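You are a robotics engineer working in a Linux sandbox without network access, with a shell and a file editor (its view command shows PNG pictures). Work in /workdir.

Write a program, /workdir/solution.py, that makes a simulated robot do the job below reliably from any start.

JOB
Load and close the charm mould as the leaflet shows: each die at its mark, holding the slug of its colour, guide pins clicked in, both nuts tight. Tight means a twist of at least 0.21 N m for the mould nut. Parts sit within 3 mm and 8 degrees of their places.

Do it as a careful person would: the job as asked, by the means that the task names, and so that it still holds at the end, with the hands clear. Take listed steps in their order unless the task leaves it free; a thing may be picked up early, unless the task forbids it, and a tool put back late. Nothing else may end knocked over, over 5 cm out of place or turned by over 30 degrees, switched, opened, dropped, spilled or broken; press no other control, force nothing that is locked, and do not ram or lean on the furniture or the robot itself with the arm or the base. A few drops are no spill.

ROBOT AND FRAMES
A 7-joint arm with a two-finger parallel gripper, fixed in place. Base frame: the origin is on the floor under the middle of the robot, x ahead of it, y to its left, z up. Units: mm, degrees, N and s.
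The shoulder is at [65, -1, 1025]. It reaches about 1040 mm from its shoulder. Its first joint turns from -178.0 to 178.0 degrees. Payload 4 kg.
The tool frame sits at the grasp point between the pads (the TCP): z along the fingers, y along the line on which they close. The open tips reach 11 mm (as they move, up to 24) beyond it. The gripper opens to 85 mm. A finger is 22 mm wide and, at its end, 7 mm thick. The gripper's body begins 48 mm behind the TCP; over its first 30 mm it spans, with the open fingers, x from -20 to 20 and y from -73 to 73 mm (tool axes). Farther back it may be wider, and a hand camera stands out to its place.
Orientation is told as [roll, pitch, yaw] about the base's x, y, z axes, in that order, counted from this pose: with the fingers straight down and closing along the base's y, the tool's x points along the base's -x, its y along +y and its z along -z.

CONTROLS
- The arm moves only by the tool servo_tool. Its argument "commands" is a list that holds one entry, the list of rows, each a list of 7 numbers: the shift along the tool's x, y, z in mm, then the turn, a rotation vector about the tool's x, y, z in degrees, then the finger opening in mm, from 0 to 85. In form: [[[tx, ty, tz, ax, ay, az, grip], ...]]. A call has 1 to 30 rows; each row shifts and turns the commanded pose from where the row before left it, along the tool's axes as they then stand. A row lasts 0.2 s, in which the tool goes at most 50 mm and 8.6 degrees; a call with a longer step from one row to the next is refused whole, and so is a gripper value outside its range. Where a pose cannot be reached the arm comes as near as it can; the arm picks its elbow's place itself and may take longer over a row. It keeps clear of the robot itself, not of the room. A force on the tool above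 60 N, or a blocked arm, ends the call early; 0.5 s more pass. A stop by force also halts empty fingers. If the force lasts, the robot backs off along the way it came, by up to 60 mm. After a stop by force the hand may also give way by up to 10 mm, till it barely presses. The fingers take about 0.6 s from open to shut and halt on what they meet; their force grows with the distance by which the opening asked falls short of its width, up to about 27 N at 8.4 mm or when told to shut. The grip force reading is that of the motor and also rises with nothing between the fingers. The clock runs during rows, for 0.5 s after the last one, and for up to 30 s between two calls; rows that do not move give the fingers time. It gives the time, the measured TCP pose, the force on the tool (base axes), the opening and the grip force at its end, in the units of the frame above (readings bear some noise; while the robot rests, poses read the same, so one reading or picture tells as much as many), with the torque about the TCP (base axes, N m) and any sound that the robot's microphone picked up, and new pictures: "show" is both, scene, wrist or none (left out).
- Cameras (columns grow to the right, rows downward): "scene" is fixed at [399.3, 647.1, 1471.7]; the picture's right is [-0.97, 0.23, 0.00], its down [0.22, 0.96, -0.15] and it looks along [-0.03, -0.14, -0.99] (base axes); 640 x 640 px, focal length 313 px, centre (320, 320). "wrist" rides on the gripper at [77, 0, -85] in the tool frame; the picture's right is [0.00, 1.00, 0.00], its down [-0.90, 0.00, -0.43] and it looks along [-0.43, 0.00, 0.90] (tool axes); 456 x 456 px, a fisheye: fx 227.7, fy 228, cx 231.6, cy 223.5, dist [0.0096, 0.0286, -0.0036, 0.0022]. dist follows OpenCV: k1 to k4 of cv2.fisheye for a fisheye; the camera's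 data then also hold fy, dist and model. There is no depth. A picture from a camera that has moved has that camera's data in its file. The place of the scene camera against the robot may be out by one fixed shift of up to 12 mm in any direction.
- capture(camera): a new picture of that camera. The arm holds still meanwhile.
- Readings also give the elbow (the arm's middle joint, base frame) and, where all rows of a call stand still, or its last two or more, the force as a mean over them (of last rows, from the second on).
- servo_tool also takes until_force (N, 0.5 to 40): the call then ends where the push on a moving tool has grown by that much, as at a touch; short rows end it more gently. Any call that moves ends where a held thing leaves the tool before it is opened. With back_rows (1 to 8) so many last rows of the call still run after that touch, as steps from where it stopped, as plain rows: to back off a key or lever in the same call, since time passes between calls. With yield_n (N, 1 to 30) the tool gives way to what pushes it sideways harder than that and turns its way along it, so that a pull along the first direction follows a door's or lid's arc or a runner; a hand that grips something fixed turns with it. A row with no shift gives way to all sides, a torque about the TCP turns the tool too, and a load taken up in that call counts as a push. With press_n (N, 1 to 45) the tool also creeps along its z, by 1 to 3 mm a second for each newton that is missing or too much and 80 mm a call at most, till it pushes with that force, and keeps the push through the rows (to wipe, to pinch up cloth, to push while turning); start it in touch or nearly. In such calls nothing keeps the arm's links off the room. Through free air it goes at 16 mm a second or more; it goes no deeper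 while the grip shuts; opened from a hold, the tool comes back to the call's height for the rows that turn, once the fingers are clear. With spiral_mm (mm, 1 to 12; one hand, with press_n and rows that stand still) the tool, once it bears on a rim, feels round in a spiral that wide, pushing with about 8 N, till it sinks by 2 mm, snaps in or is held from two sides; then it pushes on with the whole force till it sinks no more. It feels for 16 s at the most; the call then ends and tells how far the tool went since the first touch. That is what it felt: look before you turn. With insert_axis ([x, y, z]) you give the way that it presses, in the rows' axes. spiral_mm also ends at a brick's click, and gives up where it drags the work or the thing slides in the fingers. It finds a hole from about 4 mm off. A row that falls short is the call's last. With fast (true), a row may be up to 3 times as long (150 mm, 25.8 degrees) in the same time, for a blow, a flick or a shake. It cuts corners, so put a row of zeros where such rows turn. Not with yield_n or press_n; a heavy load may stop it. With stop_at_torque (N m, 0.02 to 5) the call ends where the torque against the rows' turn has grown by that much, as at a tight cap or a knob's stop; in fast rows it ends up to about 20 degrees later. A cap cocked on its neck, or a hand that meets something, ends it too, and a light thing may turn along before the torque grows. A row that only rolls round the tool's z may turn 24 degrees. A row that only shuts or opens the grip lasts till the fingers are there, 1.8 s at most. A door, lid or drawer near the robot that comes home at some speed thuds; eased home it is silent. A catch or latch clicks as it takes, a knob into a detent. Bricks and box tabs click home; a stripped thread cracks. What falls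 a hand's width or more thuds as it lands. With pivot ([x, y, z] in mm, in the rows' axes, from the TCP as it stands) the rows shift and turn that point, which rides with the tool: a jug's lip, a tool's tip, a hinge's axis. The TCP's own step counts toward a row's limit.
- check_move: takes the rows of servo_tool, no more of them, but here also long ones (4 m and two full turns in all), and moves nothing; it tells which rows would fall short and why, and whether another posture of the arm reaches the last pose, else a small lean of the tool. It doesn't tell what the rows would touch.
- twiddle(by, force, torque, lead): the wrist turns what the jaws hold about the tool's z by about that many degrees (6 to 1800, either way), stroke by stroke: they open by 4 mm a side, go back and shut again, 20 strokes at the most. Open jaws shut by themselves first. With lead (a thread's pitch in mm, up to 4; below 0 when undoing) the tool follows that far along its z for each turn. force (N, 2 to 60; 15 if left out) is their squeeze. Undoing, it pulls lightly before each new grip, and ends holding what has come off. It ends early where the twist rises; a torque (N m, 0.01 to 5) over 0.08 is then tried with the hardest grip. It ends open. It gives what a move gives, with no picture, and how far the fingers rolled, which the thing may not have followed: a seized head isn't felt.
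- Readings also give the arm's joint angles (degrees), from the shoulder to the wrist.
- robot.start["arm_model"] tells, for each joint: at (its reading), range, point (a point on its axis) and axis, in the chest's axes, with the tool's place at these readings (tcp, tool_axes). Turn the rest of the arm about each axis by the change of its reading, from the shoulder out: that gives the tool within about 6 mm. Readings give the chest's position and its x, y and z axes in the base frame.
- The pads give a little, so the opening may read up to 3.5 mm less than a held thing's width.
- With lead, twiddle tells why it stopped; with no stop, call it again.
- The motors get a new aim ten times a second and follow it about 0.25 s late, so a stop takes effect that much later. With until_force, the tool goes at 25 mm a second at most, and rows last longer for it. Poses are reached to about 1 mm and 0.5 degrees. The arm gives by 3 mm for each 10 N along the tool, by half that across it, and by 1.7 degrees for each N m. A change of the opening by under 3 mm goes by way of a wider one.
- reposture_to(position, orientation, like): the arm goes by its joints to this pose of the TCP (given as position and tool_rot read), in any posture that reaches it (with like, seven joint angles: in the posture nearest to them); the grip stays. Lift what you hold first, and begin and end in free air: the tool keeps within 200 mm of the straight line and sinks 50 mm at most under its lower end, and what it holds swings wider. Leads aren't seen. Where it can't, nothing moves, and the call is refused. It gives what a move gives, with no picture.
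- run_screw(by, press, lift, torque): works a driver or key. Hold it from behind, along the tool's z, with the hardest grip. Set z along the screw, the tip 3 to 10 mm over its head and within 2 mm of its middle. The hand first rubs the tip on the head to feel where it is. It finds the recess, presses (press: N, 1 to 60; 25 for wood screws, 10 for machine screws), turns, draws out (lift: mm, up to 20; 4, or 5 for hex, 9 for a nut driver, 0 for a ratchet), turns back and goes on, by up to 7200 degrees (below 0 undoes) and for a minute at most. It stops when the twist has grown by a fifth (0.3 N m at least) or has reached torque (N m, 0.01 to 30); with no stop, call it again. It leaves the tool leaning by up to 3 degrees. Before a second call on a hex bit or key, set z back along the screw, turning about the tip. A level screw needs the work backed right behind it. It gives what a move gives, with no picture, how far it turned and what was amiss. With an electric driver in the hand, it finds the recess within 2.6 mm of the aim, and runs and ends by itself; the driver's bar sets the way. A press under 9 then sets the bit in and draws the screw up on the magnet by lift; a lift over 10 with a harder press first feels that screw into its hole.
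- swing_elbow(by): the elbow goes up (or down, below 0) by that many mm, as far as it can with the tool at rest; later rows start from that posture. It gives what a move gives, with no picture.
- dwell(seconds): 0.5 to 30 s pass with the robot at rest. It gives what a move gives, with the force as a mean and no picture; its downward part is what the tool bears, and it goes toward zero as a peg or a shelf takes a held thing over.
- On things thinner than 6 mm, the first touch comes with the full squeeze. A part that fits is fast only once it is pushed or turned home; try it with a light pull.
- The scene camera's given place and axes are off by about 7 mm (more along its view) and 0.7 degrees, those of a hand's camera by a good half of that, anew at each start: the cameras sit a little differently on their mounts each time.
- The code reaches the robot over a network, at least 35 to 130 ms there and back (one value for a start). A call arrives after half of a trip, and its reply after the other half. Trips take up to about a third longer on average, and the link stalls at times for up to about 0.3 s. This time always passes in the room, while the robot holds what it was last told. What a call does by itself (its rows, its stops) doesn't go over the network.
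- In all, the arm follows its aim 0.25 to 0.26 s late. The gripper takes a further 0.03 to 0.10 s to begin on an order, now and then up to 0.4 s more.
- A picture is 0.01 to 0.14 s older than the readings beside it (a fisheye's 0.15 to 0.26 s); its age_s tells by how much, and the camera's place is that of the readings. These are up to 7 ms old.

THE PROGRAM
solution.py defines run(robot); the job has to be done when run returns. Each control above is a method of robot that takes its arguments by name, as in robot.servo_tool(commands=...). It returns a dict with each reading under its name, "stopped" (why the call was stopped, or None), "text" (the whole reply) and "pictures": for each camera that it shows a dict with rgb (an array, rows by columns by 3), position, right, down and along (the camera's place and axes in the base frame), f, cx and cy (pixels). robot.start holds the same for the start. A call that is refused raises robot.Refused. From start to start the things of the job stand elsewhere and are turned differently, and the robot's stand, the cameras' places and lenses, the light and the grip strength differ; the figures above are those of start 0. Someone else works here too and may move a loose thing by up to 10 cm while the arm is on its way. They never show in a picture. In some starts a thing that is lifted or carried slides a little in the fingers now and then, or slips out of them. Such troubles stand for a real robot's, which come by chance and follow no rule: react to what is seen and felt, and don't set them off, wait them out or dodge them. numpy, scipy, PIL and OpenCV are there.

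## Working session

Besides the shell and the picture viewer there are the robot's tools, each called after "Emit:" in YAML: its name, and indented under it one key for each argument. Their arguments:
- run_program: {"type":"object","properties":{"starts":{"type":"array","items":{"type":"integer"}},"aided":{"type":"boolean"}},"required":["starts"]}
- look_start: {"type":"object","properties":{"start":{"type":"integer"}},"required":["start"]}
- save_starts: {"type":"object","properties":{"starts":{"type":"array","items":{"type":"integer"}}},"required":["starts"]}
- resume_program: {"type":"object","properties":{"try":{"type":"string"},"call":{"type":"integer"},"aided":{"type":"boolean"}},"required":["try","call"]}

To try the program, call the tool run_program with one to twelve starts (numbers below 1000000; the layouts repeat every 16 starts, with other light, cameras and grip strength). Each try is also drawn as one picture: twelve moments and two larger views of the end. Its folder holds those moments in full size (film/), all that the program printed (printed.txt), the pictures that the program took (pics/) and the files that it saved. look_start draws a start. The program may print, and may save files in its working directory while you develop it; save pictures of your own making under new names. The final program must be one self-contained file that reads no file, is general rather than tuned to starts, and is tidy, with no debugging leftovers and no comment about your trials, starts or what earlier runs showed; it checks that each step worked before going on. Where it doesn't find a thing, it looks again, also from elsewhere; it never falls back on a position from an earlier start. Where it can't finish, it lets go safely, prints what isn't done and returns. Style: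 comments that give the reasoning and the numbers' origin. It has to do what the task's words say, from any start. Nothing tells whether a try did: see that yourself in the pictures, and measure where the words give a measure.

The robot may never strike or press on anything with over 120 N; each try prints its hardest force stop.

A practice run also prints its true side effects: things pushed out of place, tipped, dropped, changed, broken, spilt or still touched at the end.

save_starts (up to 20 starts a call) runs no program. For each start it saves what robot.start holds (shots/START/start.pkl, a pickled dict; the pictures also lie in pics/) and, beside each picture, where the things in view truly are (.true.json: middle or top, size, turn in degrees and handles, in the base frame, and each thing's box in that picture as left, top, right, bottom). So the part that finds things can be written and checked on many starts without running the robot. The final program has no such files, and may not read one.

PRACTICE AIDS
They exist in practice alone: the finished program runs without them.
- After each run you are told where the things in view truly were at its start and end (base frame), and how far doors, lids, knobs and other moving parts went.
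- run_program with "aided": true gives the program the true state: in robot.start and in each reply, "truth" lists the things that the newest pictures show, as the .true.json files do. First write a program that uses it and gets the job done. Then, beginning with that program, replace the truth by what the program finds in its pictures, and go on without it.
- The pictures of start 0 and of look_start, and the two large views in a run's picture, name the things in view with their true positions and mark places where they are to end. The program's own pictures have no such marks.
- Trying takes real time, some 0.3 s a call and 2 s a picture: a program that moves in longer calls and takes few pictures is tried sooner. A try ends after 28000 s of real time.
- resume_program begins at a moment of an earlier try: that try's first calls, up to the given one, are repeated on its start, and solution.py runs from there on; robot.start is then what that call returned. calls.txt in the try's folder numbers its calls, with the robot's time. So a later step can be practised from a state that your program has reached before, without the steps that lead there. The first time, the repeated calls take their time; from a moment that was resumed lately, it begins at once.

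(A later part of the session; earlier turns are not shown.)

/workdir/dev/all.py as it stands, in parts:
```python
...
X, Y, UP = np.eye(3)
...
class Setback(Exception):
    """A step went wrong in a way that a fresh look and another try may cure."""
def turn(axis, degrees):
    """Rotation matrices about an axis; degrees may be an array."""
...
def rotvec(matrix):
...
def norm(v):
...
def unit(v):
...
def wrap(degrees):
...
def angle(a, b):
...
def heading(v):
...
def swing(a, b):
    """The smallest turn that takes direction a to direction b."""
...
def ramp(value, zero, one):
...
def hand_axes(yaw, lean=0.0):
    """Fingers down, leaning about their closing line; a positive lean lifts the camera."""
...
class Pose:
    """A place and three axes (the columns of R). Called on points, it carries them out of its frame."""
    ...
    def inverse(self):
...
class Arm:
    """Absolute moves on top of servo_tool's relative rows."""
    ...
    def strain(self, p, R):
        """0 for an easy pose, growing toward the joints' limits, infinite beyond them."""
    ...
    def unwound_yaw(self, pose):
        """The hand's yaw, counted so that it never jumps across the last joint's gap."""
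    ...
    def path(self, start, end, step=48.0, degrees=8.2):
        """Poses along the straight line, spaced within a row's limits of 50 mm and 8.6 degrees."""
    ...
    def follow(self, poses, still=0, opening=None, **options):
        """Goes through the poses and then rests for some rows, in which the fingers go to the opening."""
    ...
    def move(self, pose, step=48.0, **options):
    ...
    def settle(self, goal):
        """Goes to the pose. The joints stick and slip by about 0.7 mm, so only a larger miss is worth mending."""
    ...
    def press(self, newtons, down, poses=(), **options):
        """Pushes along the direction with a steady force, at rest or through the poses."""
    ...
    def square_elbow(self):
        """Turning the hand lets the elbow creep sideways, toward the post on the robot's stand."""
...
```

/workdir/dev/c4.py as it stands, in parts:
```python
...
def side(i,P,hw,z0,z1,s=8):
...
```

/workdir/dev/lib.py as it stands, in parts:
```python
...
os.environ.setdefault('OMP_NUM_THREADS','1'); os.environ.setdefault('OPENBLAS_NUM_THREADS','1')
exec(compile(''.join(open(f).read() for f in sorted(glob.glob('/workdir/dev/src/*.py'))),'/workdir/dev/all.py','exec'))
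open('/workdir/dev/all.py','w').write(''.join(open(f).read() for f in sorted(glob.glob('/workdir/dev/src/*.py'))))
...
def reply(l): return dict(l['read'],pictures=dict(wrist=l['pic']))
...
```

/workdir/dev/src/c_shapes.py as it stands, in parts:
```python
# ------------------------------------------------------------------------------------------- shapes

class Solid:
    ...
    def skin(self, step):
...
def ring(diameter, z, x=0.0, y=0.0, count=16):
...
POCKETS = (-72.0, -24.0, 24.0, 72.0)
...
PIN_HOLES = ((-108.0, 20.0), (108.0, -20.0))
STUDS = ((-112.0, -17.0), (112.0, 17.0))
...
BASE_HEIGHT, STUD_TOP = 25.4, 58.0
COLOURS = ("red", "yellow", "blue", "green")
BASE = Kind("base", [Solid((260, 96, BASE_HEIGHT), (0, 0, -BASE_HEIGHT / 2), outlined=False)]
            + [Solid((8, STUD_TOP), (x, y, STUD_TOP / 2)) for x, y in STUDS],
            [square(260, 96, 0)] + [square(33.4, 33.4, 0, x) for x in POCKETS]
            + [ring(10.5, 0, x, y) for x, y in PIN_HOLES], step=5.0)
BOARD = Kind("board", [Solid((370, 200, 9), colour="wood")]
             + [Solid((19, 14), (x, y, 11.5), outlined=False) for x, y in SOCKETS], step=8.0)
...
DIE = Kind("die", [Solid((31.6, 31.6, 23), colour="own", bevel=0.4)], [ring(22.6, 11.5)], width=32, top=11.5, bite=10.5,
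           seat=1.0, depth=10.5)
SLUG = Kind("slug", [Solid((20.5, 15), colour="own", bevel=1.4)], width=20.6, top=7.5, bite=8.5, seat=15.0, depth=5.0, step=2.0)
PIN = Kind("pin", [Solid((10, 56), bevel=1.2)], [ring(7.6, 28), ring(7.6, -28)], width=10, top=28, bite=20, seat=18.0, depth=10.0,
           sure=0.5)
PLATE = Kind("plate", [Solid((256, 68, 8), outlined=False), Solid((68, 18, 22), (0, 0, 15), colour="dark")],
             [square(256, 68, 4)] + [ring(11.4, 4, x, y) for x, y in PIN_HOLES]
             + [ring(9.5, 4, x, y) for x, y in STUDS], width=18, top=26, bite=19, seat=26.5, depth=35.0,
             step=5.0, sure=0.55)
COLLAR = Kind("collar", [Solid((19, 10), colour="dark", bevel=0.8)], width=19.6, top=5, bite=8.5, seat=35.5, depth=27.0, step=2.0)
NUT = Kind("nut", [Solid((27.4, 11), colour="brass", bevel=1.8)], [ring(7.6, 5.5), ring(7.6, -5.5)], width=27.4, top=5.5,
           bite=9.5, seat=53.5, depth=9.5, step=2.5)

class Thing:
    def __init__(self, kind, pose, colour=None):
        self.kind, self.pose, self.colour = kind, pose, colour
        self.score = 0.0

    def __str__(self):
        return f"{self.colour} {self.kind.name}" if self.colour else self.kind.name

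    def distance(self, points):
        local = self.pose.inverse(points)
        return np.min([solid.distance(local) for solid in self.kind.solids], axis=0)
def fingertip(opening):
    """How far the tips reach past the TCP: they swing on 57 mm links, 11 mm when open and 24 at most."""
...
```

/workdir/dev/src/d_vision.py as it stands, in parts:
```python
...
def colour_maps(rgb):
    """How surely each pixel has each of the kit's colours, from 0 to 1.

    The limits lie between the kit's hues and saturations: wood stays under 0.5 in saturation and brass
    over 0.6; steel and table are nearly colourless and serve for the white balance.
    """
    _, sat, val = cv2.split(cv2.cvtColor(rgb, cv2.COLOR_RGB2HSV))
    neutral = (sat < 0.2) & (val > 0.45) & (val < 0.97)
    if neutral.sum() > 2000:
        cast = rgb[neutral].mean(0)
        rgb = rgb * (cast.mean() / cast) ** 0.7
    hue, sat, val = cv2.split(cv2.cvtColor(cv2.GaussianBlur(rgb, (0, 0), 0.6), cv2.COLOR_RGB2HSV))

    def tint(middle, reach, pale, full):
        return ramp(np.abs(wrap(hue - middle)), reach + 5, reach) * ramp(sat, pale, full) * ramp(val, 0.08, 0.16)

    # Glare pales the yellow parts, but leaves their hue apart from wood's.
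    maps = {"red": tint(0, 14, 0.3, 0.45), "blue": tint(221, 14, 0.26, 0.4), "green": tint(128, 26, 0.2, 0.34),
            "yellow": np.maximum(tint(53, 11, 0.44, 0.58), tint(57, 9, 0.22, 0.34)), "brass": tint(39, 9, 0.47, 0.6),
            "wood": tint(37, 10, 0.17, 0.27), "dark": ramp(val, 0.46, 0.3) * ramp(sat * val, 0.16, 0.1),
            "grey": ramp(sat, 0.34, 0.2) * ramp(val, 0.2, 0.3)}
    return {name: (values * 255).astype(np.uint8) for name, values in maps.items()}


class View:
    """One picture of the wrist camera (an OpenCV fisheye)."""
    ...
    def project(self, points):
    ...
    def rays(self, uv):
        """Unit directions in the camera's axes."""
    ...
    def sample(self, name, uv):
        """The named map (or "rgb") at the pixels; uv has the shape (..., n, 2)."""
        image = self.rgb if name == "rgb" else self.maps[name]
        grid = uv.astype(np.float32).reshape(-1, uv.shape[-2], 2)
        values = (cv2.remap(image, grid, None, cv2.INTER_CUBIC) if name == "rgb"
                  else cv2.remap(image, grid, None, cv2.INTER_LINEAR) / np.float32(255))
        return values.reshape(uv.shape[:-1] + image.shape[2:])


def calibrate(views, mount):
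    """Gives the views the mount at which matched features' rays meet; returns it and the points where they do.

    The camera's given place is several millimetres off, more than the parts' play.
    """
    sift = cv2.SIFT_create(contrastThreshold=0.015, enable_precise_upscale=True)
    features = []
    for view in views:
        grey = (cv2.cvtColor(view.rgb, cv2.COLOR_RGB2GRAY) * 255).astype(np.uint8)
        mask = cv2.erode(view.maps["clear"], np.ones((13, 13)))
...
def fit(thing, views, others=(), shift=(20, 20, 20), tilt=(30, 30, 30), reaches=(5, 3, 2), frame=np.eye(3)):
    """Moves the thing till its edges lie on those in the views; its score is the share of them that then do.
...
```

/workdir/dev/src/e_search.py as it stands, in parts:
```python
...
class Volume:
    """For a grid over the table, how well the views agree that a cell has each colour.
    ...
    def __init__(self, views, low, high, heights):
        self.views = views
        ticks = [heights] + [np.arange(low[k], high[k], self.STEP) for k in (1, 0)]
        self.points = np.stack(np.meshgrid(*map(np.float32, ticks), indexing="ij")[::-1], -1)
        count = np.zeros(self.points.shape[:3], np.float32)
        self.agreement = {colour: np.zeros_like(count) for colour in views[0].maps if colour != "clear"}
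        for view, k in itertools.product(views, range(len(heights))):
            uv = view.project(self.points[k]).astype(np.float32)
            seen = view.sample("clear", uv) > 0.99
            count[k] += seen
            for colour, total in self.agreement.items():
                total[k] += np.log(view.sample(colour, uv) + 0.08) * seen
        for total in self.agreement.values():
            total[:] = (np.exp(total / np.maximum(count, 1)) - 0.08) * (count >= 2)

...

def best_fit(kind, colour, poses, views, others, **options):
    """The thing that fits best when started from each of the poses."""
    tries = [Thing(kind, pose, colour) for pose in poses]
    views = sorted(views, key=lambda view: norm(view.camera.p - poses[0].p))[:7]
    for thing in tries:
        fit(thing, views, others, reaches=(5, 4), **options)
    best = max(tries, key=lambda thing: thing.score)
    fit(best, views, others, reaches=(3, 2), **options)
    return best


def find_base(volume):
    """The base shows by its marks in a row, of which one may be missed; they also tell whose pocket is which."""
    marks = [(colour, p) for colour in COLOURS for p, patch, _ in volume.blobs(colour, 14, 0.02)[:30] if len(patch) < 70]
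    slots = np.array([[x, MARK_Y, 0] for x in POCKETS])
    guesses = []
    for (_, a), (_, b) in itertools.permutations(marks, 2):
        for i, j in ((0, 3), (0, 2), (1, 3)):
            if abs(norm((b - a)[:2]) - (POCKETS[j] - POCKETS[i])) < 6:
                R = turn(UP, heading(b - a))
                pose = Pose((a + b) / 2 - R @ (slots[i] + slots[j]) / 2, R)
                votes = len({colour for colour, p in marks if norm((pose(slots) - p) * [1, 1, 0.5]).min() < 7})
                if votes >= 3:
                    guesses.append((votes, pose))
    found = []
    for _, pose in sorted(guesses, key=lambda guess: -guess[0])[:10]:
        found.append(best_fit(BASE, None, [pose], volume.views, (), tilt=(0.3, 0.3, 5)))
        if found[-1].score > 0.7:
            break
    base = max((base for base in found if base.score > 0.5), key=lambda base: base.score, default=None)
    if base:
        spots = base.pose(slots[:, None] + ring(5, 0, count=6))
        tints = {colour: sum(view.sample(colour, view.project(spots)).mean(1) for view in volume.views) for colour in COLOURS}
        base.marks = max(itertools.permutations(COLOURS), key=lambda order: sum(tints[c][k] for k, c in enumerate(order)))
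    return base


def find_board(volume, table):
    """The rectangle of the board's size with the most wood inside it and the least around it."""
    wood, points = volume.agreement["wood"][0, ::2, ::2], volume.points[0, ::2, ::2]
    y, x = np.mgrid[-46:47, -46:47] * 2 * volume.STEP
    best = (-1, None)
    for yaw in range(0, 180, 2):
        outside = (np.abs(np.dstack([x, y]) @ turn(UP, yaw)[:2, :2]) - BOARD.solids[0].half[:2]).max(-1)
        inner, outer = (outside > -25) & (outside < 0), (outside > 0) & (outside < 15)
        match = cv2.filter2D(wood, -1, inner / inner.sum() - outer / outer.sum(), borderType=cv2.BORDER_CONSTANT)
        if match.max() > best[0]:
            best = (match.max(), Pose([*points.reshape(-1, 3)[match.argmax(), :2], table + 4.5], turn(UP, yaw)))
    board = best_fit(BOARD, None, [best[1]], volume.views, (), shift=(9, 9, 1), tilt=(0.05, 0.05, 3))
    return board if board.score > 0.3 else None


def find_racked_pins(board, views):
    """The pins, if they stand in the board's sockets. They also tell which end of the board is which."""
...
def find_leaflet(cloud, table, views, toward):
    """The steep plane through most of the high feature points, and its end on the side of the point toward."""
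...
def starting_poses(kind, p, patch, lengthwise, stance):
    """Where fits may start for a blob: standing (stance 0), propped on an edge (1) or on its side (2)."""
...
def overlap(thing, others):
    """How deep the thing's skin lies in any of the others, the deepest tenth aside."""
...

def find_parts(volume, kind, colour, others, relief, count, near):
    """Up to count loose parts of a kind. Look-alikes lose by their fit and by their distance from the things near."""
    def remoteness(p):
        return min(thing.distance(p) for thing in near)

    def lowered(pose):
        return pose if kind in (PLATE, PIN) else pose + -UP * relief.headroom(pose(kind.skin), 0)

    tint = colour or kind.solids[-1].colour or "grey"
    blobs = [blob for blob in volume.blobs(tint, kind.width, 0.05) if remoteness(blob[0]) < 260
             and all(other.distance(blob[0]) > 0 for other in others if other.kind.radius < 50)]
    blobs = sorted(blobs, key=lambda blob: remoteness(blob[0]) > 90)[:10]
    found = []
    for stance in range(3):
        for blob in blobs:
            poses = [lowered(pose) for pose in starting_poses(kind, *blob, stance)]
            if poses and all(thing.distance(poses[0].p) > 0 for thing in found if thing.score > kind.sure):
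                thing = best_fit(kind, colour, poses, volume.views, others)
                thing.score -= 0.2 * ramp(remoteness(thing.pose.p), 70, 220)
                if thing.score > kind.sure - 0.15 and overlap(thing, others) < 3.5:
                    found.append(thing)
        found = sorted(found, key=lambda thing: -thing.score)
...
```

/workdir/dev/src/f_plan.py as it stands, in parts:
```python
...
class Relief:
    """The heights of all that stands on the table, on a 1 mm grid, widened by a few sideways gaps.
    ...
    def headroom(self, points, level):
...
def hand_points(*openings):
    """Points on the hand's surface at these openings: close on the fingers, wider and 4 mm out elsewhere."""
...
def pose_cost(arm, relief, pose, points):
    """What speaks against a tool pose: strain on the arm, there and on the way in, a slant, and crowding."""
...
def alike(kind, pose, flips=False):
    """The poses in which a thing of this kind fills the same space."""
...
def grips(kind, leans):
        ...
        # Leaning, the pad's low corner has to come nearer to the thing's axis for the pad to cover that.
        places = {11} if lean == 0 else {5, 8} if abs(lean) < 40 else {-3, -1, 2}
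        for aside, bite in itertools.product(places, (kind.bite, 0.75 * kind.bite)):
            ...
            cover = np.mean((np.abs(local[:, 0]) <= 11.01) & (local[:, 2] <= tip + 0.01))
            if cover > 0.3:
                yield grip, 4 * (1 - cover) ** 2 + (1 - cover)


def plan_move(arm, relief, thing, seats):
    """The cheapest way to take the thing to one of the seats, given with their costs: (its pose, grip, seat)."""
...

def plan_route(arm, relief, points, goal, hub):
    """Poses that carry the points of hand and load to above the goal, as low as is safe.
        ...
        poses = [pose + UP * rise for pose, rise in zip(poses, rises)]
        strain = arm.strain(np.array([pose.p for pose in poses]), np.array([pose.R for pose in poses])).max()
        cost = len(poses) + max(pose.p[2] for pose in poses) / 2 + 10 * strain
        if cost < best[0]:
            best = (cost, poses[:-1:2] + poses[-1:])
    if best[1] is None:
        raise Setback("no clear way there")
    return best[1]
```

View /workdir/pics/a.png

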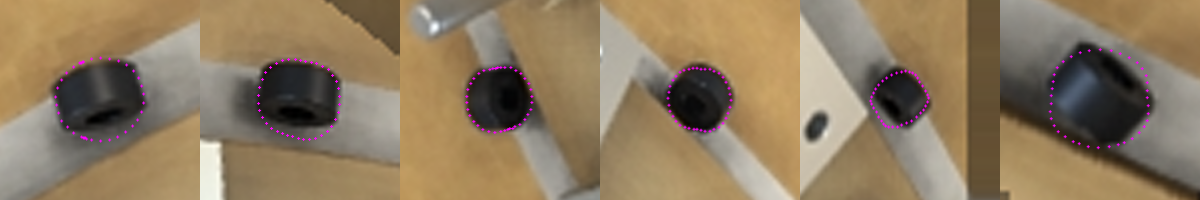

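```bash
cd /workdir/dev; cp -r src src_v1; python - <<'EOF'
def sub(f,a,b):
    s=open('src/'+f).read(); assert s.count(a)==1,(f,a,s.count(a)); open('src/'+f,'w').write(s.replace(a,b))
def between(f,a,b,new):
    s=open('src/'+f).read(); i=s.index(a); j=s.index(b,i) if b else len(s); open('src/'+f,'w').write(s[:i]+new+s[j:])

# shapes
sub('c_shapes.py','''        self.score = 0.0

    def __str__''','''        self.score = 0.0
        self.seat = None   # its pose in the base's frame, once it is home

    def copy(self):
        return Thing(self.kind, self.pose, self.colour)

    def __str__''')
sub('c_shapes.py','seat=1.0, depth=10.5','seat=1.6, depth=10.0')
sub('c_shapes.py','seat=15.0','seat=15.6')
sub('c_shapes.py','seat=18.0','seat=18.6')
sub('c_shapes.py','seat=26.5','seat=27.1')
sub('c_shapes.py','seat=35.5','seat=36.1')
sub('c_shapes.py','seat=53.5','seat=54.1')

# vision
sub('d_vision.py','''        return values.reshape(uv.shape[:-1] + image.shape[2:])
''','''        return values.reshape(uv.shape[:-1] + image.shape[2:])

    def mark_news(self, earlier, table):
        """Adds the map "new": what has changed since an earlier view from the same place."""
        sights = self.rays(np.dstack(np.indices(self.rgb.shape[:2])[::-1])) @ self.camera.R.T
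        ground = self.camera.p + sights * (table - self.camera.p[2]) / np.minimum(sights[..., 2:], -0.05)
        now, then = (np.log(np.abs(rgb) + 0.05) for rgb in (self.rgb, earlier.sample("rgb", earlier.project(ground))))
        change = cv2.GaussianBlur(now - then, (0, 0), 1.0)
        # The arm's soft shadow changes wide areas; a pin changes narrow ones.
        change = np.abs(change - cv2.GaussianBlur(change, (0, 0), 12)).mean(-1)
        self.maps["new"] = (255 * ramp(cv2.GaussianBlur(change, (0, 0), 1.5), 0.03, 0.15)).astype(np.uint8)
''')

# search
between('e_search.py','def find_parts(','# ------------------------------------------------------------------------------------',None or '') if False else None
s=open('src/e_search.py').read(); i=s.index('def find_parts(')
s=s[:i]+'''def rest(thing, views, others, table):
    """Lays a part that is nearly level quite level, on the table or the board if it is that near to one.

    Fits tilt by up to 5 degrees on their own, while a part propped on the board's edge tilts by over 16.
    """
    axis = thing.pose.R[:, 2]
    level = [UP, -UP, unit(axis * [1, 1, 0])] if thing.kind.round else [s * a for s in (1, -1) for a in (UP,)]
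    tips = [swing(axis, way) for way in level]
    if not thing.kind.round:
        tips += [swing(side * thing.pose.R[:, k], UP) for k in (0, 1) for side in (1, -1)]
    tip = min(tips, key=lambda tip: norm(rotvec(tip)))
    if norm(rotvec(tip)) > 9:
        return False
    thing.pose = thing.pose.turned(tip, thing.pose.p)
    gaps = thing.pose(thing.kind.corners)[:, 2].min() - table - np.array([0, 2 * BOARD.solids[0].half[2]])
    gap = gaps[np.abs(gaps).argmin()]
    if abs(gap) < 2:
        thing.pose += -UP * gap
    fit(thing, nearest(views, thing.pose.p), others, shift=(3, 3, 0.1 if abs(gap) < 2 else 2), tilt=(0.02, 0.02, 5), reaches=(3, 2))
    return True


def find_parts(volume, kind, colour, others, relief, count, doubt):
    """Up to count loose parts of a kind; doubt tells for a thing how much speaks for its being a look-alike."""
    def lowered(pose):
        return pose if kind in (PLATE, PIN) else pose + -UP * relief.headroom(pose(kind.skin), 0)

    blobs = [blob for blob in volume.blobs(colour or kind.solids[-1].colour or "new", kind.width, 0.05)
             if all(other.distance(blob[0]) > 0 for other in others if other.kind.radius < 50)]
    blobs = sorted(blobs, key=lambda blob: doubt(Thing(kind, Pose(blob[0]))) > 0.03)[:10]
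    found = []
    for stance in range(3):
        for blob in blobs:
            poses = [lowered(pose) for pose in starting_poses(kind, *blob, stance)]
            if poses and all(thing.distance(poses[0].p) > 0 for thing, plain in found if plain):
                thing = best_fit(kind, colour, poses, volume.views, others)
                if thing.score > kind.sure - 0.15 and overlap(thing, others) < 3.5:
                    level = rest(thing, volume.views, others, relief.table)
                    thing.score -= doubt(thing)
                    # Only a level part that fits well makes it needless to try the other stances.
                    found.append((thing, level and thing.score > kind.sure + 0.05))
        found.sort(key=lambda entry: -entry[0].score)
        found = [entry for k, entry in enumerate(found)
                 if all(better.distance(entry[0].pose.p) > 3 for better, _ in found[:k])]
        if sum(plain for _, plain in found) >= count:
            break
    return [thing for thing, _ in found[:count] if thing.score > kind.sure - 0.15]


'''
s=s.replace('''    level = [UP, -UP, unit(axis * [1, 1, 0])] if thing.kind.round else [s * a for s in (1, -1) for a in (UP,)]
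    tips = [swing(axis, way) for way in level]
    if not thing.kind.round:
        tips += [swing(side * thing.pose.R[:, k], UP) for k in (0, 1) for side in (1, -1)]
    tip = min(tips, key=lambda tip: norm(rotvec(tip)))
''','''    normals = [axis, unit(UP - axis * axis[2])] if thing.kind.round else thing.pose.R.T
    normal = max(normals, key=lambda normal: abs(normal[2]))
    tip = swing(normal * np.sign(normal[2]), UP)
''')
s=s.replace('''def best_fit(kind, colour, poses, views, others, **options):''','''def nearest(views, point):
    return sorted(views, key=lambda view: norm(view.camera.p - point))[:7]


def best_fit(kind, colour, poses, views, others, **options):''').replace('''    views = sorted(views, key=lambda view: norm(view.camera.p - poses[0].p))[:7]
''','''    views = nearest(views, poses[0].p)
''')
open('src/e_search.py','w').write(s)
sub('d_vision.py','''"dark": ramp(val, 0.46, 0.3) * ramp(sat * val, 0.16, 0.1),
            "grey": ramp(sat, 0.34, 0.2) * ramp(val, 0.2, 0.3)}''','''"dark": ramp(val, 0.46, 0.3) * ramp(sat * val, 0.16, 0.1)}''')

# planning
sub('f_plan.py','{5, 8} if abs(lean) < 40 else {-3, -1, 2}','{5, 8} if abs(lean) < 40 else {-1, 2, 5, 8, 12}')
sub('f_plan.py','if cover > 0.3:','if cover > 0.18:')
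between('f_plan.py','def plan_move(','def plan_route(','''def plan_move(arm, relief, thing, seats, tried):
    """The cheapest way to take the thing to one of the seats: (its pose, grip, seat).

    Tool axes that were tried in vain cost more, so that another try is also another way.
    """
    kind = thing.kind
    poses = alike(kind, thing.pose, flips=True)
    taking, leaving = hand_points(kind.width, kind.width + 11), hand_points(kind.width, kind.width + 7)
    present = arm.unwound_yaw(arm.aim)
    # A lying part is stood up by a hand that leans one way to take it and the other way to set it.
    slight, steep = (0, 12, -12, 22, -22, 33, -33), (45, -45, 60, -60, 70, -70, 80, -80)
    for leans in (slight, steep) if abs(thing.pose.R[2, 2]) > 0.6 else (steep, slight):
        best = (np.inf, None)
        for grip, weakness in grips(kind, leans):
            picks, places = [pose @ grip for pose in poses], [seat @ grip for seat in seats]
            pick_costs = np.array([pose_cost(arm, relief, pose, taking)
                                   + sum(2 * ramp(norm(rotvec(pose.R.T @ R)), 40, 0) for R in tried) for pose in picks])
            if weakness + pick_costs.min() >= best[0]:
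                continue
            place_costs = np.array([pose_cost(arm, relief, pose, leaving) for pose in places])
            pick_yaws, place_yaws = (np.array([arm.unwound_yaw(pose) for pose in side]) for side in (picks, places))
            costs = (weakness + (pick_costs + np.abs(pick_yaws - present) / 500)[:, None] + place_costs
                     + np.abs(pick_yaws[:, None] - place_yaws) / 400)
            i, j = np.unravel_index(costs.argmin(), costs.shape)
            if costs[i, j] < best[0]:
                best = (costs[i, j], (poses[i], grip, seats[j]))
        if best[1]:
            return best[1]
    raise Setback(f"there is no room to grip the {thing}")


def plan_strokes(arm, relief, places):
    """The grip and the yaws, clockwise, that turn a nut at these places farthest in one stroke.

    The nut grips like an octagon, so strokes of whole eighths of a turn keep the pads on its flats.
    """
    points = hand_points(NUT.width, NUT.width + 8)
    yaws = arm.bearing(places[0]) - 180 + np.arange(150, -151, -7.5)
    best = (0.0, None)
    for grip, weakness in grips(NUT, (0, 12, -12, 22, -22, 33, -33, 40, -40)):
        costs = np.array([max(pose_cost(arm, relief, Pose(p, turn(UP, yaw)) @ grip, points) for p in places) for yaw in yaws])
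        for steps in range(6, 31, 6):
            for first in range(len(yaws) - steps):
                span = slice(first, first + steps + 1)
                merit = np.sqrt(steps) / (1 + weakness + 0.2 * costs[span].mean())
                if costs[span].max() < 4.5 and merit > best[0]:
                    best = (merit, (grip, yaws[span]))
    if not best[1]:
        raise Setback("there is no room to turn the nut")
    return best[1]


''')
between('f_plan.py','        strain = arm.strain(np.array','\n\n\n' if False else None,'''        strain = arm.strain(np.array([pose.p for pose in poses]), np.array([pose.R for pose in poses]))
        cost = len(poses) + max(pose.p[2] for pose in poses) / 2 + 10 * min(strain.max(), 4) + 60 * np.isinf(strain).sum()
        best = min(best, (cost, poses[:-1:2] + poses[-1:]), key=lambda option: option[0])
    return best[1]


''')
EOF
cat > src/g_bench.py <<'EOF'
# -------------------------------------------------------------------------------------------- bench

# First views, all with the fingertips above the leaflet: the TCP's bearing and distance from the shoulder, the
# hand's yaw from that bearing, its lean, and a further tilt outward. Varied yaws and leans are what calibrates
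# the camera; the first three lie close together so that the leaflet's print can be matched between them.
OVERVIEW = ((88, 560, -50, 0, 30), (83, 560, -45, 0, 30), (78, 560, -40, 0, 30), (45, 520, -45, -20, 0),
            (55, 560, -120, 0, 0), (50, 580, -190, 22, 0), (25, 500, -260, 0, 0))
OVERVIEW_HEIGHT = 1095.0
LENS = np.array([77.0, 0.0, -85.0])
KIT = ([(PLATE, None, 1)] + [(kind, colour, 1) for kind in (DIE, SLUG) for colour in COLOURS]
       + [(NUT, None, 2), (COLLAR, None, 2), (PIN, None, 2)])


class Bench:
    """What is known of the table, and the moves that look at it and get about over it."""

    def __init__(self, robot):
        self.arm = Arm(robot)
        picture = robot.start["pictures"]["wrist"]
        axes = np.array([picture[key] for key in ("right", "down", "along")]).T
        self.mount = Pose((np.array(picture["position"]) - robot.start["position"]) @ axes)
        self.table = self.base = self.board = self.leaflet = None
        self.parts, self.first_views, self.first_parts = [], [], []
        self.held = self.in_hand = None

    def things(self, without=None):
        """All that stands on the table; what is home moves with the base."""
        for part in self.parts:
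            if part.seat:
                part.pose = self.base.pose @ part.seat
        return [thing for thing in (self.base, self.board, self.leaflet, *self.parts)
                if thing and thing is not without and thing is not self.held]

    def relief(self, without=None):
        return Relief(self.things(without), self.table)

    def grips(self, kind):
        """Whether the jaws stand at this kind's width; the pads give by up to 3.5 mm."""
        return -3.5 < self.arm.width - kind.width < 2.5

    def check(self, went=True):
        if self.held and not self.grips(self.held.kind):
            raise Setback(f"the {self.held} slipped out")
        if not went:
            raise Setback(f"the arm was stopped: {self.arm.reply['stopped'] or 'out of reach'}")

    def look(self, poses=()):
        """Goes through the poses and takes a picture, after a rest: it may be 0.26 s old, and the arm as late."""
        self.check(self.arm.follow(poses, still=2, show="wrist"))
        view = View(self.arm.reply, self.mount)
        if self.held:
            self.held.pose = view.tool @ self.in_hand
        return view

    def travel(self, goal, opening=None):
        """Goes up and across to the goal, or to as near above it as is roomy, and looks from there."""
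        arm = self.arm
        points = hand_points(round(arm.width), round(opening or arm.width))[::3]
        if self.held:
            points = np.vstack([points, self.in_hand(self.held.kind.skin[::5])])
        route = plan_route(arm, self.relief(), points, goal, self.board.pose.p)
        if route[0].p[2] > arm.aim.p[2] + 3:
            self.check(arm.move(route[0], step=25))
        arm.square_elbow()
        if opening is not None:
            arm.opening = opening
        return self.look([pose for a, b in zip([arm.aim] + route[1:], route[1:]) for pose in arm.path(a, b)])

    def view_of(self, target, offset, yaw=None):
        """Looks at the target from about the offset, with the hand beside the line of sight."""
        arm, relief, points = self.arm, self.relief(), hand_points(6)[::3]
        yaw = arm.unwound_yaw(arm.aim) if yaw is None else arm.bearing(target) + yaw
        best = (np.inf, None)
        for way, lean, inward in itertools.product(range(0, 360, 20), (-25, 0, 25), (0, 80)):
            R = hand_axes(way, lean)
            eye = offset + inward * unit((arm.shoulder - target) * [1, 1, 0])
            pose = Pose(target + eye - R @ LENS, R)
            rise = relief.rise(pose(points))
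            pose += UP * rise
            # The fingers hide the picture from 30 degrees off the tool's axis on; it is sharpest at 25.
            cost = (arm.strain(pose.p, R) + (angle(-eye, R @ [-0.1, 0, 1]) / 25) ** 2 + rise / 20 + inward / 20
                    + abs(arm.unwound_yaw(pose) - yaw) / 80)
            best = min(best, (cost, pose), key=lambda option: option[0])
        if best[1] is None:
            raise Setback("there is no place to look from")
        return self.travel(best[1], opening=6)

    def views_round(self, target, height, ways):
        """Views from the sides, counted from the target's bearing, 25 degrees off the vertical."""
        return [self.view_of(target, height * (UP + 0.45 * turn(UP, self.arm.bearing(target) + way) @ X)) for way in ways]

    def overview(self, aside=0.0):
        arm, views = self.arm, []
        arm.opening = 6.0
        self.check(arm.move(Pose([*arm.aim.p[:2], max(arm.aim.p[2], OVERVIEW_HEIGHT)], arm.aim.R)))
        for bearing, distance, yaw, lean, tilt in OVERVIEW:
            bearing += aside
            p = arm.shoulder + distance * turn(UP, bearing) @ X
            R = turn(turn(UP, bearing + 20) @ -Y, tilt) @ hand_axes(bearing + yaw, lean)
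            arm.square_elbow()
            arm.move(Pose([*p[:2], OVERVIEW_HEIGHT], R), still=2, show="wrist")
            if arm.reply["pictures"]:
                views.append(View(arm.reply, self.mount))
        return views

    def close_views(self):
        """Views from about 210 mm up, round the board and over the base."""
        board = self.board.pose
        outward = board.R[:, 1] * np.sign(board.R[:, 1] @ (board.p - self.arm.shoulder))
        left = np.cross(UP, outward)
        views = [self.view_of(board.p + left * aside + outward * (across / 3 - 20), UP * 215 + outward * across * 0.8, yaw)
                 for aside, across, yaw in ((-140, -70, -260), (-130, 50, -190), (0, -80, -120), (20, 50, -180),
                                            (150, -80, -260), (170, 40, -150))]
        return views + [self.view_of(self.base.pose.p, UP * 200, -100)]

    def survey(self, aside):
        """The first look at everything."""
        wide = self.overview(aside)
        self.mount, cloud = calibrate(wide, self.mount)
        heights = cloud[:, 2]
        self.table = np.percentile(heights[np.abs(heights - np.median(heights)) < 45], 20)
        volume = Volume(wide, self.arm.shoulder[:2] - 150, self.arm.shoulder[:2] + 880, self.table + np.arange(6, 40, 4))
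        self.base = find_base(volume)
        self.table = self.base.pose.p[2] - BASE_HEIGHT
        self.board = find_board(volume, self.table)
        self.leaflet = find_leaflet(cloud, self.table, wide, self.base.pose.p)
        close = self.close_views()
        views = wide + close
        self.mount, _ = calibrate(views, self.mount)
        fit(self.base, views, tilt=(0.3, 0.3, 3), reaches=(4, 3, 2))
        self.table = self.base.pose.p[2] - BASE_HEIGHT
        self.board.pose.p[2] = self.table + 4.5
        fit(self.board, views, shift=(9, 9, 0.1), tilt=(0.05, 0.05, 3))
        self.parts = find_racked_pins(self.board, views)
        self.search(self.volume(views[3:]))
        self.first_views, self.first_parts = close, [part.copy() for part in self.parts]

    def volume(self, views):
        middles = np.array([self.base.pose.p[:2], self.board.pose.p[:2]])
        return Volume(views, middles.min(0) - 330, middles.max(0) + 330, self.table + np.arange(2, 60, 7))

    def doubt(self, thing):
        """Look-alikes lie far from the base and the board, or lay there already while the real part was elsewhere."""
        doubt = 0.2 * ramp(min(self.base.distance(thing.pose.p), self.board.distance(thing.pose.p)), 70, 220)
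        known = [part for part in self.first_parts if str(part) == str(thing)]
        if thing.score and known and all(norm(part.pose.p - thing.pose.p) > 10 for part in known):
            before = fit(thing.copy(), self.first_views, shift=(1, 1, 1), tilt=(2, 2, 2), reaches=(2, 2))
            doubt += 0.4 * ramp(before / thing.score, 0.6, 0.85)
        return doubt

    def search(self, volume):
        """Finds the parts of the kit that are not accounted for."""
        for kind, colour, count in KIT:
            count -= sum(part.kind is kind and part.colour == colour for part in self.parts)
            if count and (kind is not PIN or "new" in volume.agreement):
                self.parts += find_parts(volume, kind, colour, self.things(), self.relief(), count, self.doubt)

    def take_stock(self, spot, more):
        """Looks at the spot and repeats the first views, and finds again whatever has moved.

        With more above 0 it also looks from farther out.
        """
        views = self.views_round(spot, 170, 90 * more + np.array([-100, 100, 180]))
        twins = [self.travel(view.tool, opening=6) for view in self.first_views[::-1]]
        for view, first in zip(twins, self.first_views[::-1]):
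            view.mark_news(first, self.table)
        views += twins
        if more:
            views += self.overview(6.0 * (more - 2))[3:]
        volume = self.volume(views)
        if fit(self.base, nearest(views, self.base.pose.p), self.things(), shift=(5, 5, 0.1), tilt=(0.05, 0.05, 3)) < 0.5:
            self.find_base_again(volume)
        if fit(self.board, views, self.things(), shift=(9, 9, 0.1), tilt=(0.05, 0.05, 3)) < 0.25:
            self.board = find_board(volume, self.table)
            find_racked_pins(self.board, views)
        for part in [part for part in self.parts if not part.seat]:
            fit(part, nearest(views, part.pose.p), self.things(), shift=(3, 3, 3), tilt=(5, 5, 5), reaches=(4, 3, 2))
            if part.score < part.kind.sure:
                self.parts.remove(part)
            else:
                rest(part, views, self.things(), self.table)
        self.search(volume)
        if sum(part.kind is PIN for part in self.parts) < 2:
            volume = self.volume(twins)
            volume.views = views
            self.search(volume)

    def find_base_again(self, volume):
        """By its marks, or by the plate once that covers them."""
        if any(part.kind is PLATE and part.seat for part in self.parts):
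            for plate in find_parts(volume, PLATE, None, (), self.relief(), 1, lambda thing: 0.0):
                pose = max(alike(PLATE, plate.pose), key=lambda pose: pose.R[:, 0] @ self.base.pose.R[:, 0])
                self.base.pose = Pose([*pose.p[:2], self.base.pose.p[2]], turn(UP, heading(pose.R[:, 0])))
                return
            raise Setback("the mould is not to be seen")
        pose = find_base(volume).pose
        # The marks may be read from either end; their colours are known by now.
        self.base.pose = Pose([*pose.p[:2], self.base.pose.p[2]], pose.R)


EOF
python - <<'EOF'
def sub(f,a,b):
    s=open('/workdir/dev/src/'+f).read(); assert s.count(a)==1,(f,a,s.count(a)); open('/workdir/dev/src/'+f,'w').write(s.replace(a,b))
sub('g_bench.py','''        # The marks may be read from either end; their colours are known by now.
''','')
sub('e_search.py','''    if base:
        spots = base.pose(slots[:, None] + ring(5, 0, count=6))
        tints = {colour: sum(view.sample(colour, view.project(spots)).mean(1) for view in volume.views) for colour in COLOURS}
        base.marks = max(itertools.permutations(COLOURS), key=lambda order: sum(tints[c][k] for k, c in enumerate(order)))
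''','''    if not base:
        raise Setback("the mould base is not to be seen")
    spots = base.pose(slots[:, None] + ring(5, 0, count=6))
    tints = {colour: sum(view.sample(colour, view.project(spots)).mean(1) for view in volume.views) for colour in COLOURS}
    base.marks = max(itertools.permutations(COLOURS), key=lambda order: sum(tints[c][k] for k, c in enumerate(order)))
''')
sub('e_search.py','''    return board if board.score > 0.3 else None
''','''    if board.score < 0.3:
        raise Setback("the board with the parts is not to be seen")
    return board
''')
sub('e_search.py','''for colour in views[0].maps if colour != "clear"}''','''for colour in views[0].maps
                          if colour != "clear" and all(colour in view.maps for view in views)}''')
EOF
cat > src/h_job.py <<'EOF'
# ---------------------------------------------------------------------------------------------- job

TRIES = 5
PITCH = 1.25
STUD_SHOWS = 6.0   # how far a stud stands out of its nut when the nut meets the collar on a level plate
TIGHT = 0.3        # the 0.21 N m asked for, and a margin for the sensor's noise and for side forces


class Job(Bench):
    def __init__(self, robot):
        super().__init__(robot)
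        self.origin = None   # the tool's pose where the held thing was taken
        self.tried = []      # the tool's axes in the grips tried for the present step

    # ---- taking and setting parts

    def fetch(self, thing, seat):
        """Takes the thing in a grip that also suits its seat, and returns the seat as turned for that grip."""
        arm, kind = self.arm, thing.kind
        seats = alike(kind, self.base.pose @ seat)
        thing.pose, grip, seat = plan_move(arm, self.relief(thing), thing, seats, self.tried)
        view = self.travel(thing.pose @ grip + UP * 45, opening=kind.width + 11)
        if fit(thing, [view], self.things(), shift=(3, 3, 0.1), tilt=(0.1, 0.1, 4)) < kind.sure - 0.15:
            raise Setback(f"the {thing} is not where it was")
        goal = thing.pose @ grip
        self.tried.append(goal.R)
        self.check(arm.settle(goal + UP * (kind.bite + 8)))
        self.check(arm.shift(UP * (goal.p - arm.pose.p), until_force=5, still=1))
        arm.grip(0)
        if not self.grips(kind):
            arm.grip(max(arm.width, kind.width) + 8)
            raise Setback(f"the jaws did not close on the {thing}")
        # The pads centre and square what they hold.
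        self.held, self.in_hand, self.origin = thing, Pose(arm.pose.inverse(thing.pose.p) * [1, 0, 1], grip.R.T), arm.pose
        self.check(arm.shift(UP * 24, step=8))
        return self.base.pose.inverse @ seat

    def check_grip(self, view):
        """Measures the held thing. The camera rides with it and can hardly tell depth from tilt, so the place
        known from the grip stands unless a slide explains the picture much better."""
        thing = self.held
        frame = np.c_[np.cross(view.tool.R[:, 1], UP), view.tool.R[:, 1], UP]
        steady = best_fit(thing.kind, thing.colour, [thing.pose], [view], (), frame=frame, shift=(0.15, 0.1, 0.1), tilt=(0.02,) * 3)
        slid = best_fit(thing.kind, thing.colour, [thing.pose + -UP * by for by in (0, 3, 6)], [view], (), frame=frame,
                        shift=(0.15, 0.1, 4), tilt=(0.02, 1, 0.02))
        pixels = norm(view.project(slid.pose(thing.kind.corners)) - view.project(steady.pose(thing.kind.corners))).max()
        thing.pose = (slid if slid.score > steady.score + 0.2 and pixels > 2.5 else steady).pose
        self.in_hand = view.tool.inverse @ thing.pose

    def check_base(self, view):
        """The base is loose, and every touch may shift it a little."""
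        before, hiding = self.base.pose, self.things() + [self.held] * bool(self.held)
        if fit(self.base, [view], hiding, shift=(3, 3, 0.1), tilt=(0.05, 0.05, 1), reaches=(4, 2, 2)) < 0.6:
            starts = [before + before.R @ [x, y, 0] for x in (-5, 0, 5) for y in (-5, 0, 5)]
            found = best_fit(BASE, None, starts, [view], self.things(self.base) + [self.held] * bool(self.held),
                             shift=(5, 5, 0.1), tilt=(0.05, 0.05, 2))
            self.base.pose = found.pose if found.score > 0.45 else before
            if found.score <= 0.45:
                raise Setback("the base is not where it was")

    def bring(self, seat):
        """Holds the thing just over its seat, and returns the tool's pose for it to sit there."""
        arm, kind = self.arm, self.held.kind

        def goal():
            return self.base.pose @ seat @ self.in_hand.inverse

        # The plate would hide the whole base, so with it the look is taken from the side.
        across = self.base.pose.R[:, 1]
        aside = across * np.sign(across @ (self.board.pose.p - self.base.pose.p)) * (105 if kind is PLATE else 0)
        view = self.travel(goal() + UP * (kind.depth + 14) + aside)
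        self.check_grip(view)
        self.check_base(view)
        if kind is PLATE:
            self.check(arm.move(goal() + UP * (kind.depth + 14), step=20))
        elif arm.aim.p[2] > goal().p[2] + kind.depth + 20:
            self.check_base(self.look(arm.path(arm.aim, goal() + UP * (kind.depth + 10), step=20)))
        self.check(arm.settle(goal() + UP * (kind.depth + 3)))
        return goal()

    def wiggle(self, radius):
        """Presses lightly while circling and rocking, till four holes all find their pins and studs."""
        start = self.arm.aim
        poses = [(start + radius * np.sqrt(s) * (turn(UP, 1080 * s) @ X)).turned(turn(UP, 0.8 * np.sin(10 * np.pi * s)), start.p)
                 for s in np.linspace(0, 1, 26, endpoint=False)]
        self.arm.press(2.5, -UP, poses + [start])

    def lower(self, goal):
        """Lowers the held thing by feel, and returns how far short of the goal it stays."""
        arm, kind = self.arm, self.held.kind

        def short():
            self.check()
            return arm.pose.p[2] - goal.p[2]

        arm.shift(-UP * (short() + 3), step=4, until_force=3.5)
        if kind is PLATE:
            for radius in (1.2, 2, 3, 2):
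                if short() > 2:
                    self.wiggle(radius)
        else:
            # A pin meets its catch 6 mm before its seat.
            stuck = 8 if kind is PIN else min(0.6 * kind.depth, 4)
            if short() > stuck:
                arm.press(4, -UP)
            if short() > stuck:
                arm.press(6, -UP, spiral_mm=4)
        if kind is not PIN and short() > 2:
            arm.shift(-UP * (short() + 4), step=2, until_force=8)
        return short()

    def let_go(self):
        """Opens a little, rises and looks back."""
        arm, thing = self.arm, self.held
        thing.pose, self.held = arm.pose @ self.in_hand, None
        arm.grip(thing.kind.width + 7)
        return self.look(arm.path(arm.aim, arm.aim + UP * (thing.kind.bite + 30), step=15))

    def insert(self, seat):
        arm, thing = self.arm, self.held
        for _ in range(3):
            goal = self.bring(seat)
            short = self.lower(goal)
            if thing.kind is PIN and short < 8:
                # The catch takes about 14 N; the pin starts to slide in the pads at about as much.
                arm.shift(-UP * (short + 10), step=2, until_force=16, still=1)
                return self.let_go()
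            if short < 2.5:
                return self.let_go()
            self.check(arm.shift(UP * (thing.kind.depth + 12 - short), step=6))
        raise Setback(f"the {thing} does not go in")

    def touch(self, top, axes, opening, newtons):
        """Comes down on a small top with the fingertips' lowest edge, and returns the height at which they stop."""
        arm = self.arm
        edge = axes @ [-11 * np.clip(axes[2, 0] / 0.15, -1, 1), 0, fingertip(opening)]
        arm.grip(opening)
        self.check(arm.settle(Pose(top + UP * 7 - edge, axes)))
        arm.shift(-UP * (14 + 0.3 * newtons), step=3, until_force=newtons)
        height = arm.pose.p[2] + edge[2]
        self.check(arm.move(Pose(top + UP * 10 - edge, axes), step=15))
        return height

    def push_home(self, pin, seat):
        """Clicks in a pin that stands on its catch."""
        top = self.base.pose(seat([0, 0, PIN.top]))
        axes = min((hand_axes(yaw, lean) for yaw in range(0, 360, 30) for lean in (0, 22, 33)),
                   key=lambda R: pose_cost(self.arm, self.relief(pin), Pose(top - R[:, 2] * 24, R), hand_points(0)))
        self.check_base(self.travel(Pose(top + UP * 25 - axes[:, 2] * 24, axes), opening=0))
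        top = self.base.pose(seat([0, 0, PIN.top + 4]))
        height = self.touch(top, axes, 0, 24)
        if "snap" not in self.arm.heard and abs(height - top[2] + 4) > 1.5:
            raise Setback("the pin does not click in")
        pin.pose = self.base.pose @ seat
        return self.look()

    def misfit(self, thing, seat):
        """How far the thing is from its seat, sideways and upward, and by how many degrees it tilts."""
        off = (self.base.pose @ seat).inverse @ thing.pose
        return norm(off.p[:2]), off.p[2], min(angle(off.R[:, 2], way) for way in (UP, -UP))

    def confirm(self, thing, seat, view):
        """Makes sure by a picture, or in doubt by three, that the thing sits in its seat."""
        self.check_base(view)
        views = [view]
        for ways in ((), (-110, 110)):
            views += self.views_round(self.base.pose(seat.p), 130, ways)
            # Colour is no help here: a slug stands in a die of its own colour.
            seen = best_fit(thing.kind, None, [self.base.pose @ seat], views, self.things(thing), shift=(0.5, 0.5, 1), tilt=(1, 1, 1))
            aside, above, tilt = self.misfit(seen, seat)
            thing.pose = seen.pose
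            if seen.score > thing.kind.sure - 0.2 and aside < 2.5 and abs(above) < 2.8 and tilt < 6:
                thing.seat = seat
                return
        raise Setback(f"the {thing} does not sit in its place")

    def install(self, kind, colour, x, y):
        seat = Pose((x, y, kind.seat))
        loose = [part for part in self.parts if part.kind is kind and part.colour == colour and not part.seat]
        if not loose:
            raise Setback(f"the {Thing(kind, seat, colour)} is not to be seen")
        thing = min(loose, key=lambda part: self.misfit(part, seat)[0])
        aside, above, tilt = self.misfit(thing, seat)
        self.arm.heard = ""
        if aside < 2.5 and tilt < 6 and above < (8 if kind is PIN else 2.5):
            view = self.view_of(thing.pose.p, UP * 150)
        else:
            seat = self.fetch(thing, seat)
            view = self.insert(seat)
        if kind is PIN and "snap" not in self.arm.heard:
            view = self.push_home(thing, seat)
        self.confirm(thing, seat, view)

    # ---- the nuts

    def reach_nut(self, nut):
        """Goes to over the nut; returns the grip and the yaws of a stroke."""
        places = [self.base.pose([*nut.seat.p[:2], z]) for z in (NUT.seat, STUD_TOP - STUD_SHOWS - NUT.top - 1)]
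        grip, yaws = nut.strokes = getattr(nut, "strokes", None) or plan_strokes(self.arm, self.relief(nut), places)
        self.check_base(self.travel(Pose(places[0] + UP * 25, turn(UP, yaws[0])) @ grip, opening=NUT.width + 8))
        return grip, yaws

    def play(self, nut, grip, yaws):
        """Feels how far the nut still has to go: the tips come down on the nut, and then on the stud."""
        axes = turn(UP, yaws[0]) @ grip.R
        stud = self.base.pose([*nut.seat.p[:2], STUD_TOP])
        shows = self.touch(stud + UP * 2, axes, 0, 3) - self.touch(stud - UP * 2, axes, 14, 3)
        nut.seat.p[2] = STUD_TOP - shows - NUT.top
        return STUD_SHOWS - shows

    def screw(self, nut, grip, yaws, degrees, brisk):
        """Turns the nut down by so many degrees, stroke by stroke. Returns whether it went tight before that."""
        arm = self.arm
        centre = self.base.pose(nut.seat.p)
        # An upright hand only rolls, which it can do three times as fast.
        brisk = brisk and grip.R[2, 2] < -0.999
        options = dict(fast=True) if brisk else {}

        def stroke(first, last):
            count = int(np.ceil(abs(last - first) / (22.6 if brisk else 7.6))) or 1
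            return [Pose(centre, turn(UP, yaw)) @ grip for yaw in np.linspace(first, last, count + 1)[1:]]

        arm.grip(NUT.width + 8)
        self.check(arm.settle(stroke(yaws[0], yaws[0])[0] + UP * 14))
        self.check(arm.shift(-UP * 14, until_force=5))
        centre[:2] = (arm.aim @ grip.inverse).p[:2]
        stops = 0
        while degrees > 1 and stops < 2:
            arm.grip(0)
            if not self.grips(NUT):
                arm.grip(NUT.width + 8)
                raise Setback("the jaws did not close on the nut")
            free = arm.follow(stroke(yaws[0], max(yaws[-1], yaws[0] - degrees)), still=2, stop_at_torque=TIGHT, **options)
            turned = wrap(yaws[0] - heading((arm.pose @ grip.inverse).R[:, 0]) - 120) + 120
            degrees -= max(turned, 15)
            stops = 0 if free else stops + 1 if turned < 35 else 1
            nut.seat.p[2] = max(nut.seat.p[2] - PITCH * turned / 360, STUD_TOP - STUD_SHOWS - NUT.top - 1)
            centre[2] = self.base.pose(nut.seat.p)[2]
            if free:
                # The arm gives by 0.15 mm a newton sideways; the side force points to the stud's true place.
                centre[:2] += 0.1 * np.array(arm.reply["mean force"])[:2]
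            arm.grip(NUT.width + 8)
            self.check(arm.follow(stroke(yaws[0] - turned, yaws[0]), **options))
        self.check(arm.shift(UP * 30, step=15))
        return stops == 2

    def nut_at(self, stud):
        return next(part for part in self.parts if part.kind is NUT and part.seat and norm(part.seat.p[:2] - stud) < 1)

    def run_down(self, stud):
        """Spins the nut down till it almost meets its collar.

        The plate rests only on the slugs, so one nut alone would tip it and lift its other end.
        """
        nut = self.nut_at(stud)
        grip, yaws = self.reach_nut(nut)
        play = nut.seat.p[2] + NUT.top - STUD_TOP + STUD_SHOWS
        for reserve in (1.0, 0.2, 0.2):
            self.screw(nut, grip, yaws, 360 * (play - reserve) / PITCH, brisk=True)
            play = self.play(nut, grip, yaws)
            if play < 0.6:
                return
        raise Setback("the nut does not run down")

    def tighten(self, stud):
        nut = self.nut_at(stud)
        if not self.screw(nut, *self.reach_nut(nut), 720, brisk=False):
            raise Setback("the nut does not get tight")

    # ---- the whole

    def free_hand(self):
        """Puts back what is held, and lifts the hand clear of all that stands on the table."""
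        arm = self.arm
        arm.aim = arm.pose
        if self.held and self.grips(self.held.kind):
            self.travel(self.origin + UP * 25)
            arm.settle(self.origin + UP * 18)
            if self.held.kind is PIN:
                self.lower(self.origin)
            else:
                arm.shift(-UP * 24, step=4, until_force=3.5)
            self.let_go()
        self.held = None
        lowest = arm.pose(hand_points(round(arm.width)))[:, 2].min()
        arm.shift(UP * max(self.table + 100 - lowest, 1), step=20)

    def persist(self, step, *arguments):
        """Does a step; after a setback it frees the hand, looks the table over and tries again."""
        self.tried = []
        for attempt in range(TRIES):
            try:
                if attempt:
                    spot = np.array([*self.arm.pose([0, 0, 24])[:2], self.table + 10])
                    self.free_hand()
                    self.take_stock(spot, attempt - 1)
                return step(*arguments)
            except (Setback, self.arm.robot.Refused) as setback:
                print(f"Setback: {setback}.")
        raise Setback("no try worked")

    def steps(self):
        """The leaflet's steps in their order."""
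        pockets = list(zip(self.base.marks, POCKETS))
        steps = [(f"the {colour} {kind.name}", self.install, kind, colour, x, 0) for kind in (DIE, SLUG) for colour, x in pockets]
        for kind, places in ((PIN, PIN_HOLES), (PLATE, [(0, 0)]), (COLLAR, STUDS), (NUT, STUDS)):
            steps += [(f"a {kind.name}", self.install, kind, None, *place) for place in places]
        steps += [("running a nut down", self.run_down, stud) for stud in STUDS[::-1]]
        # Tightening one nut may ease the other, so the first is tried once more.
        return steps + [("tightening a nut", self.tighten, STUDS[k]) for k in (0, 1, 0)]

    def work(self):
        for aside in (0, -12, 12, -30):
            try:
                self.survey(aside)
                break
            except Setback as setback:
                print(f"Setback: {setback}.")
        else:
            print("Nothing is done: the mould and its parts were not found.")
            return
        steps = self.steps()
        try:
            while steps:
                self.persist(*steps[0][1:])
                steps.pop(0)
        except Setback:
            print("Not done:", ", ".join(step[0] for step in steps) + ".")
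        try:
            self.free_hand()
        except Setback:
            self.arm.grip(self.arm.width + 10)


def run(robot):
    Job(robot).work()
EOF
```

```text
(no output)
```

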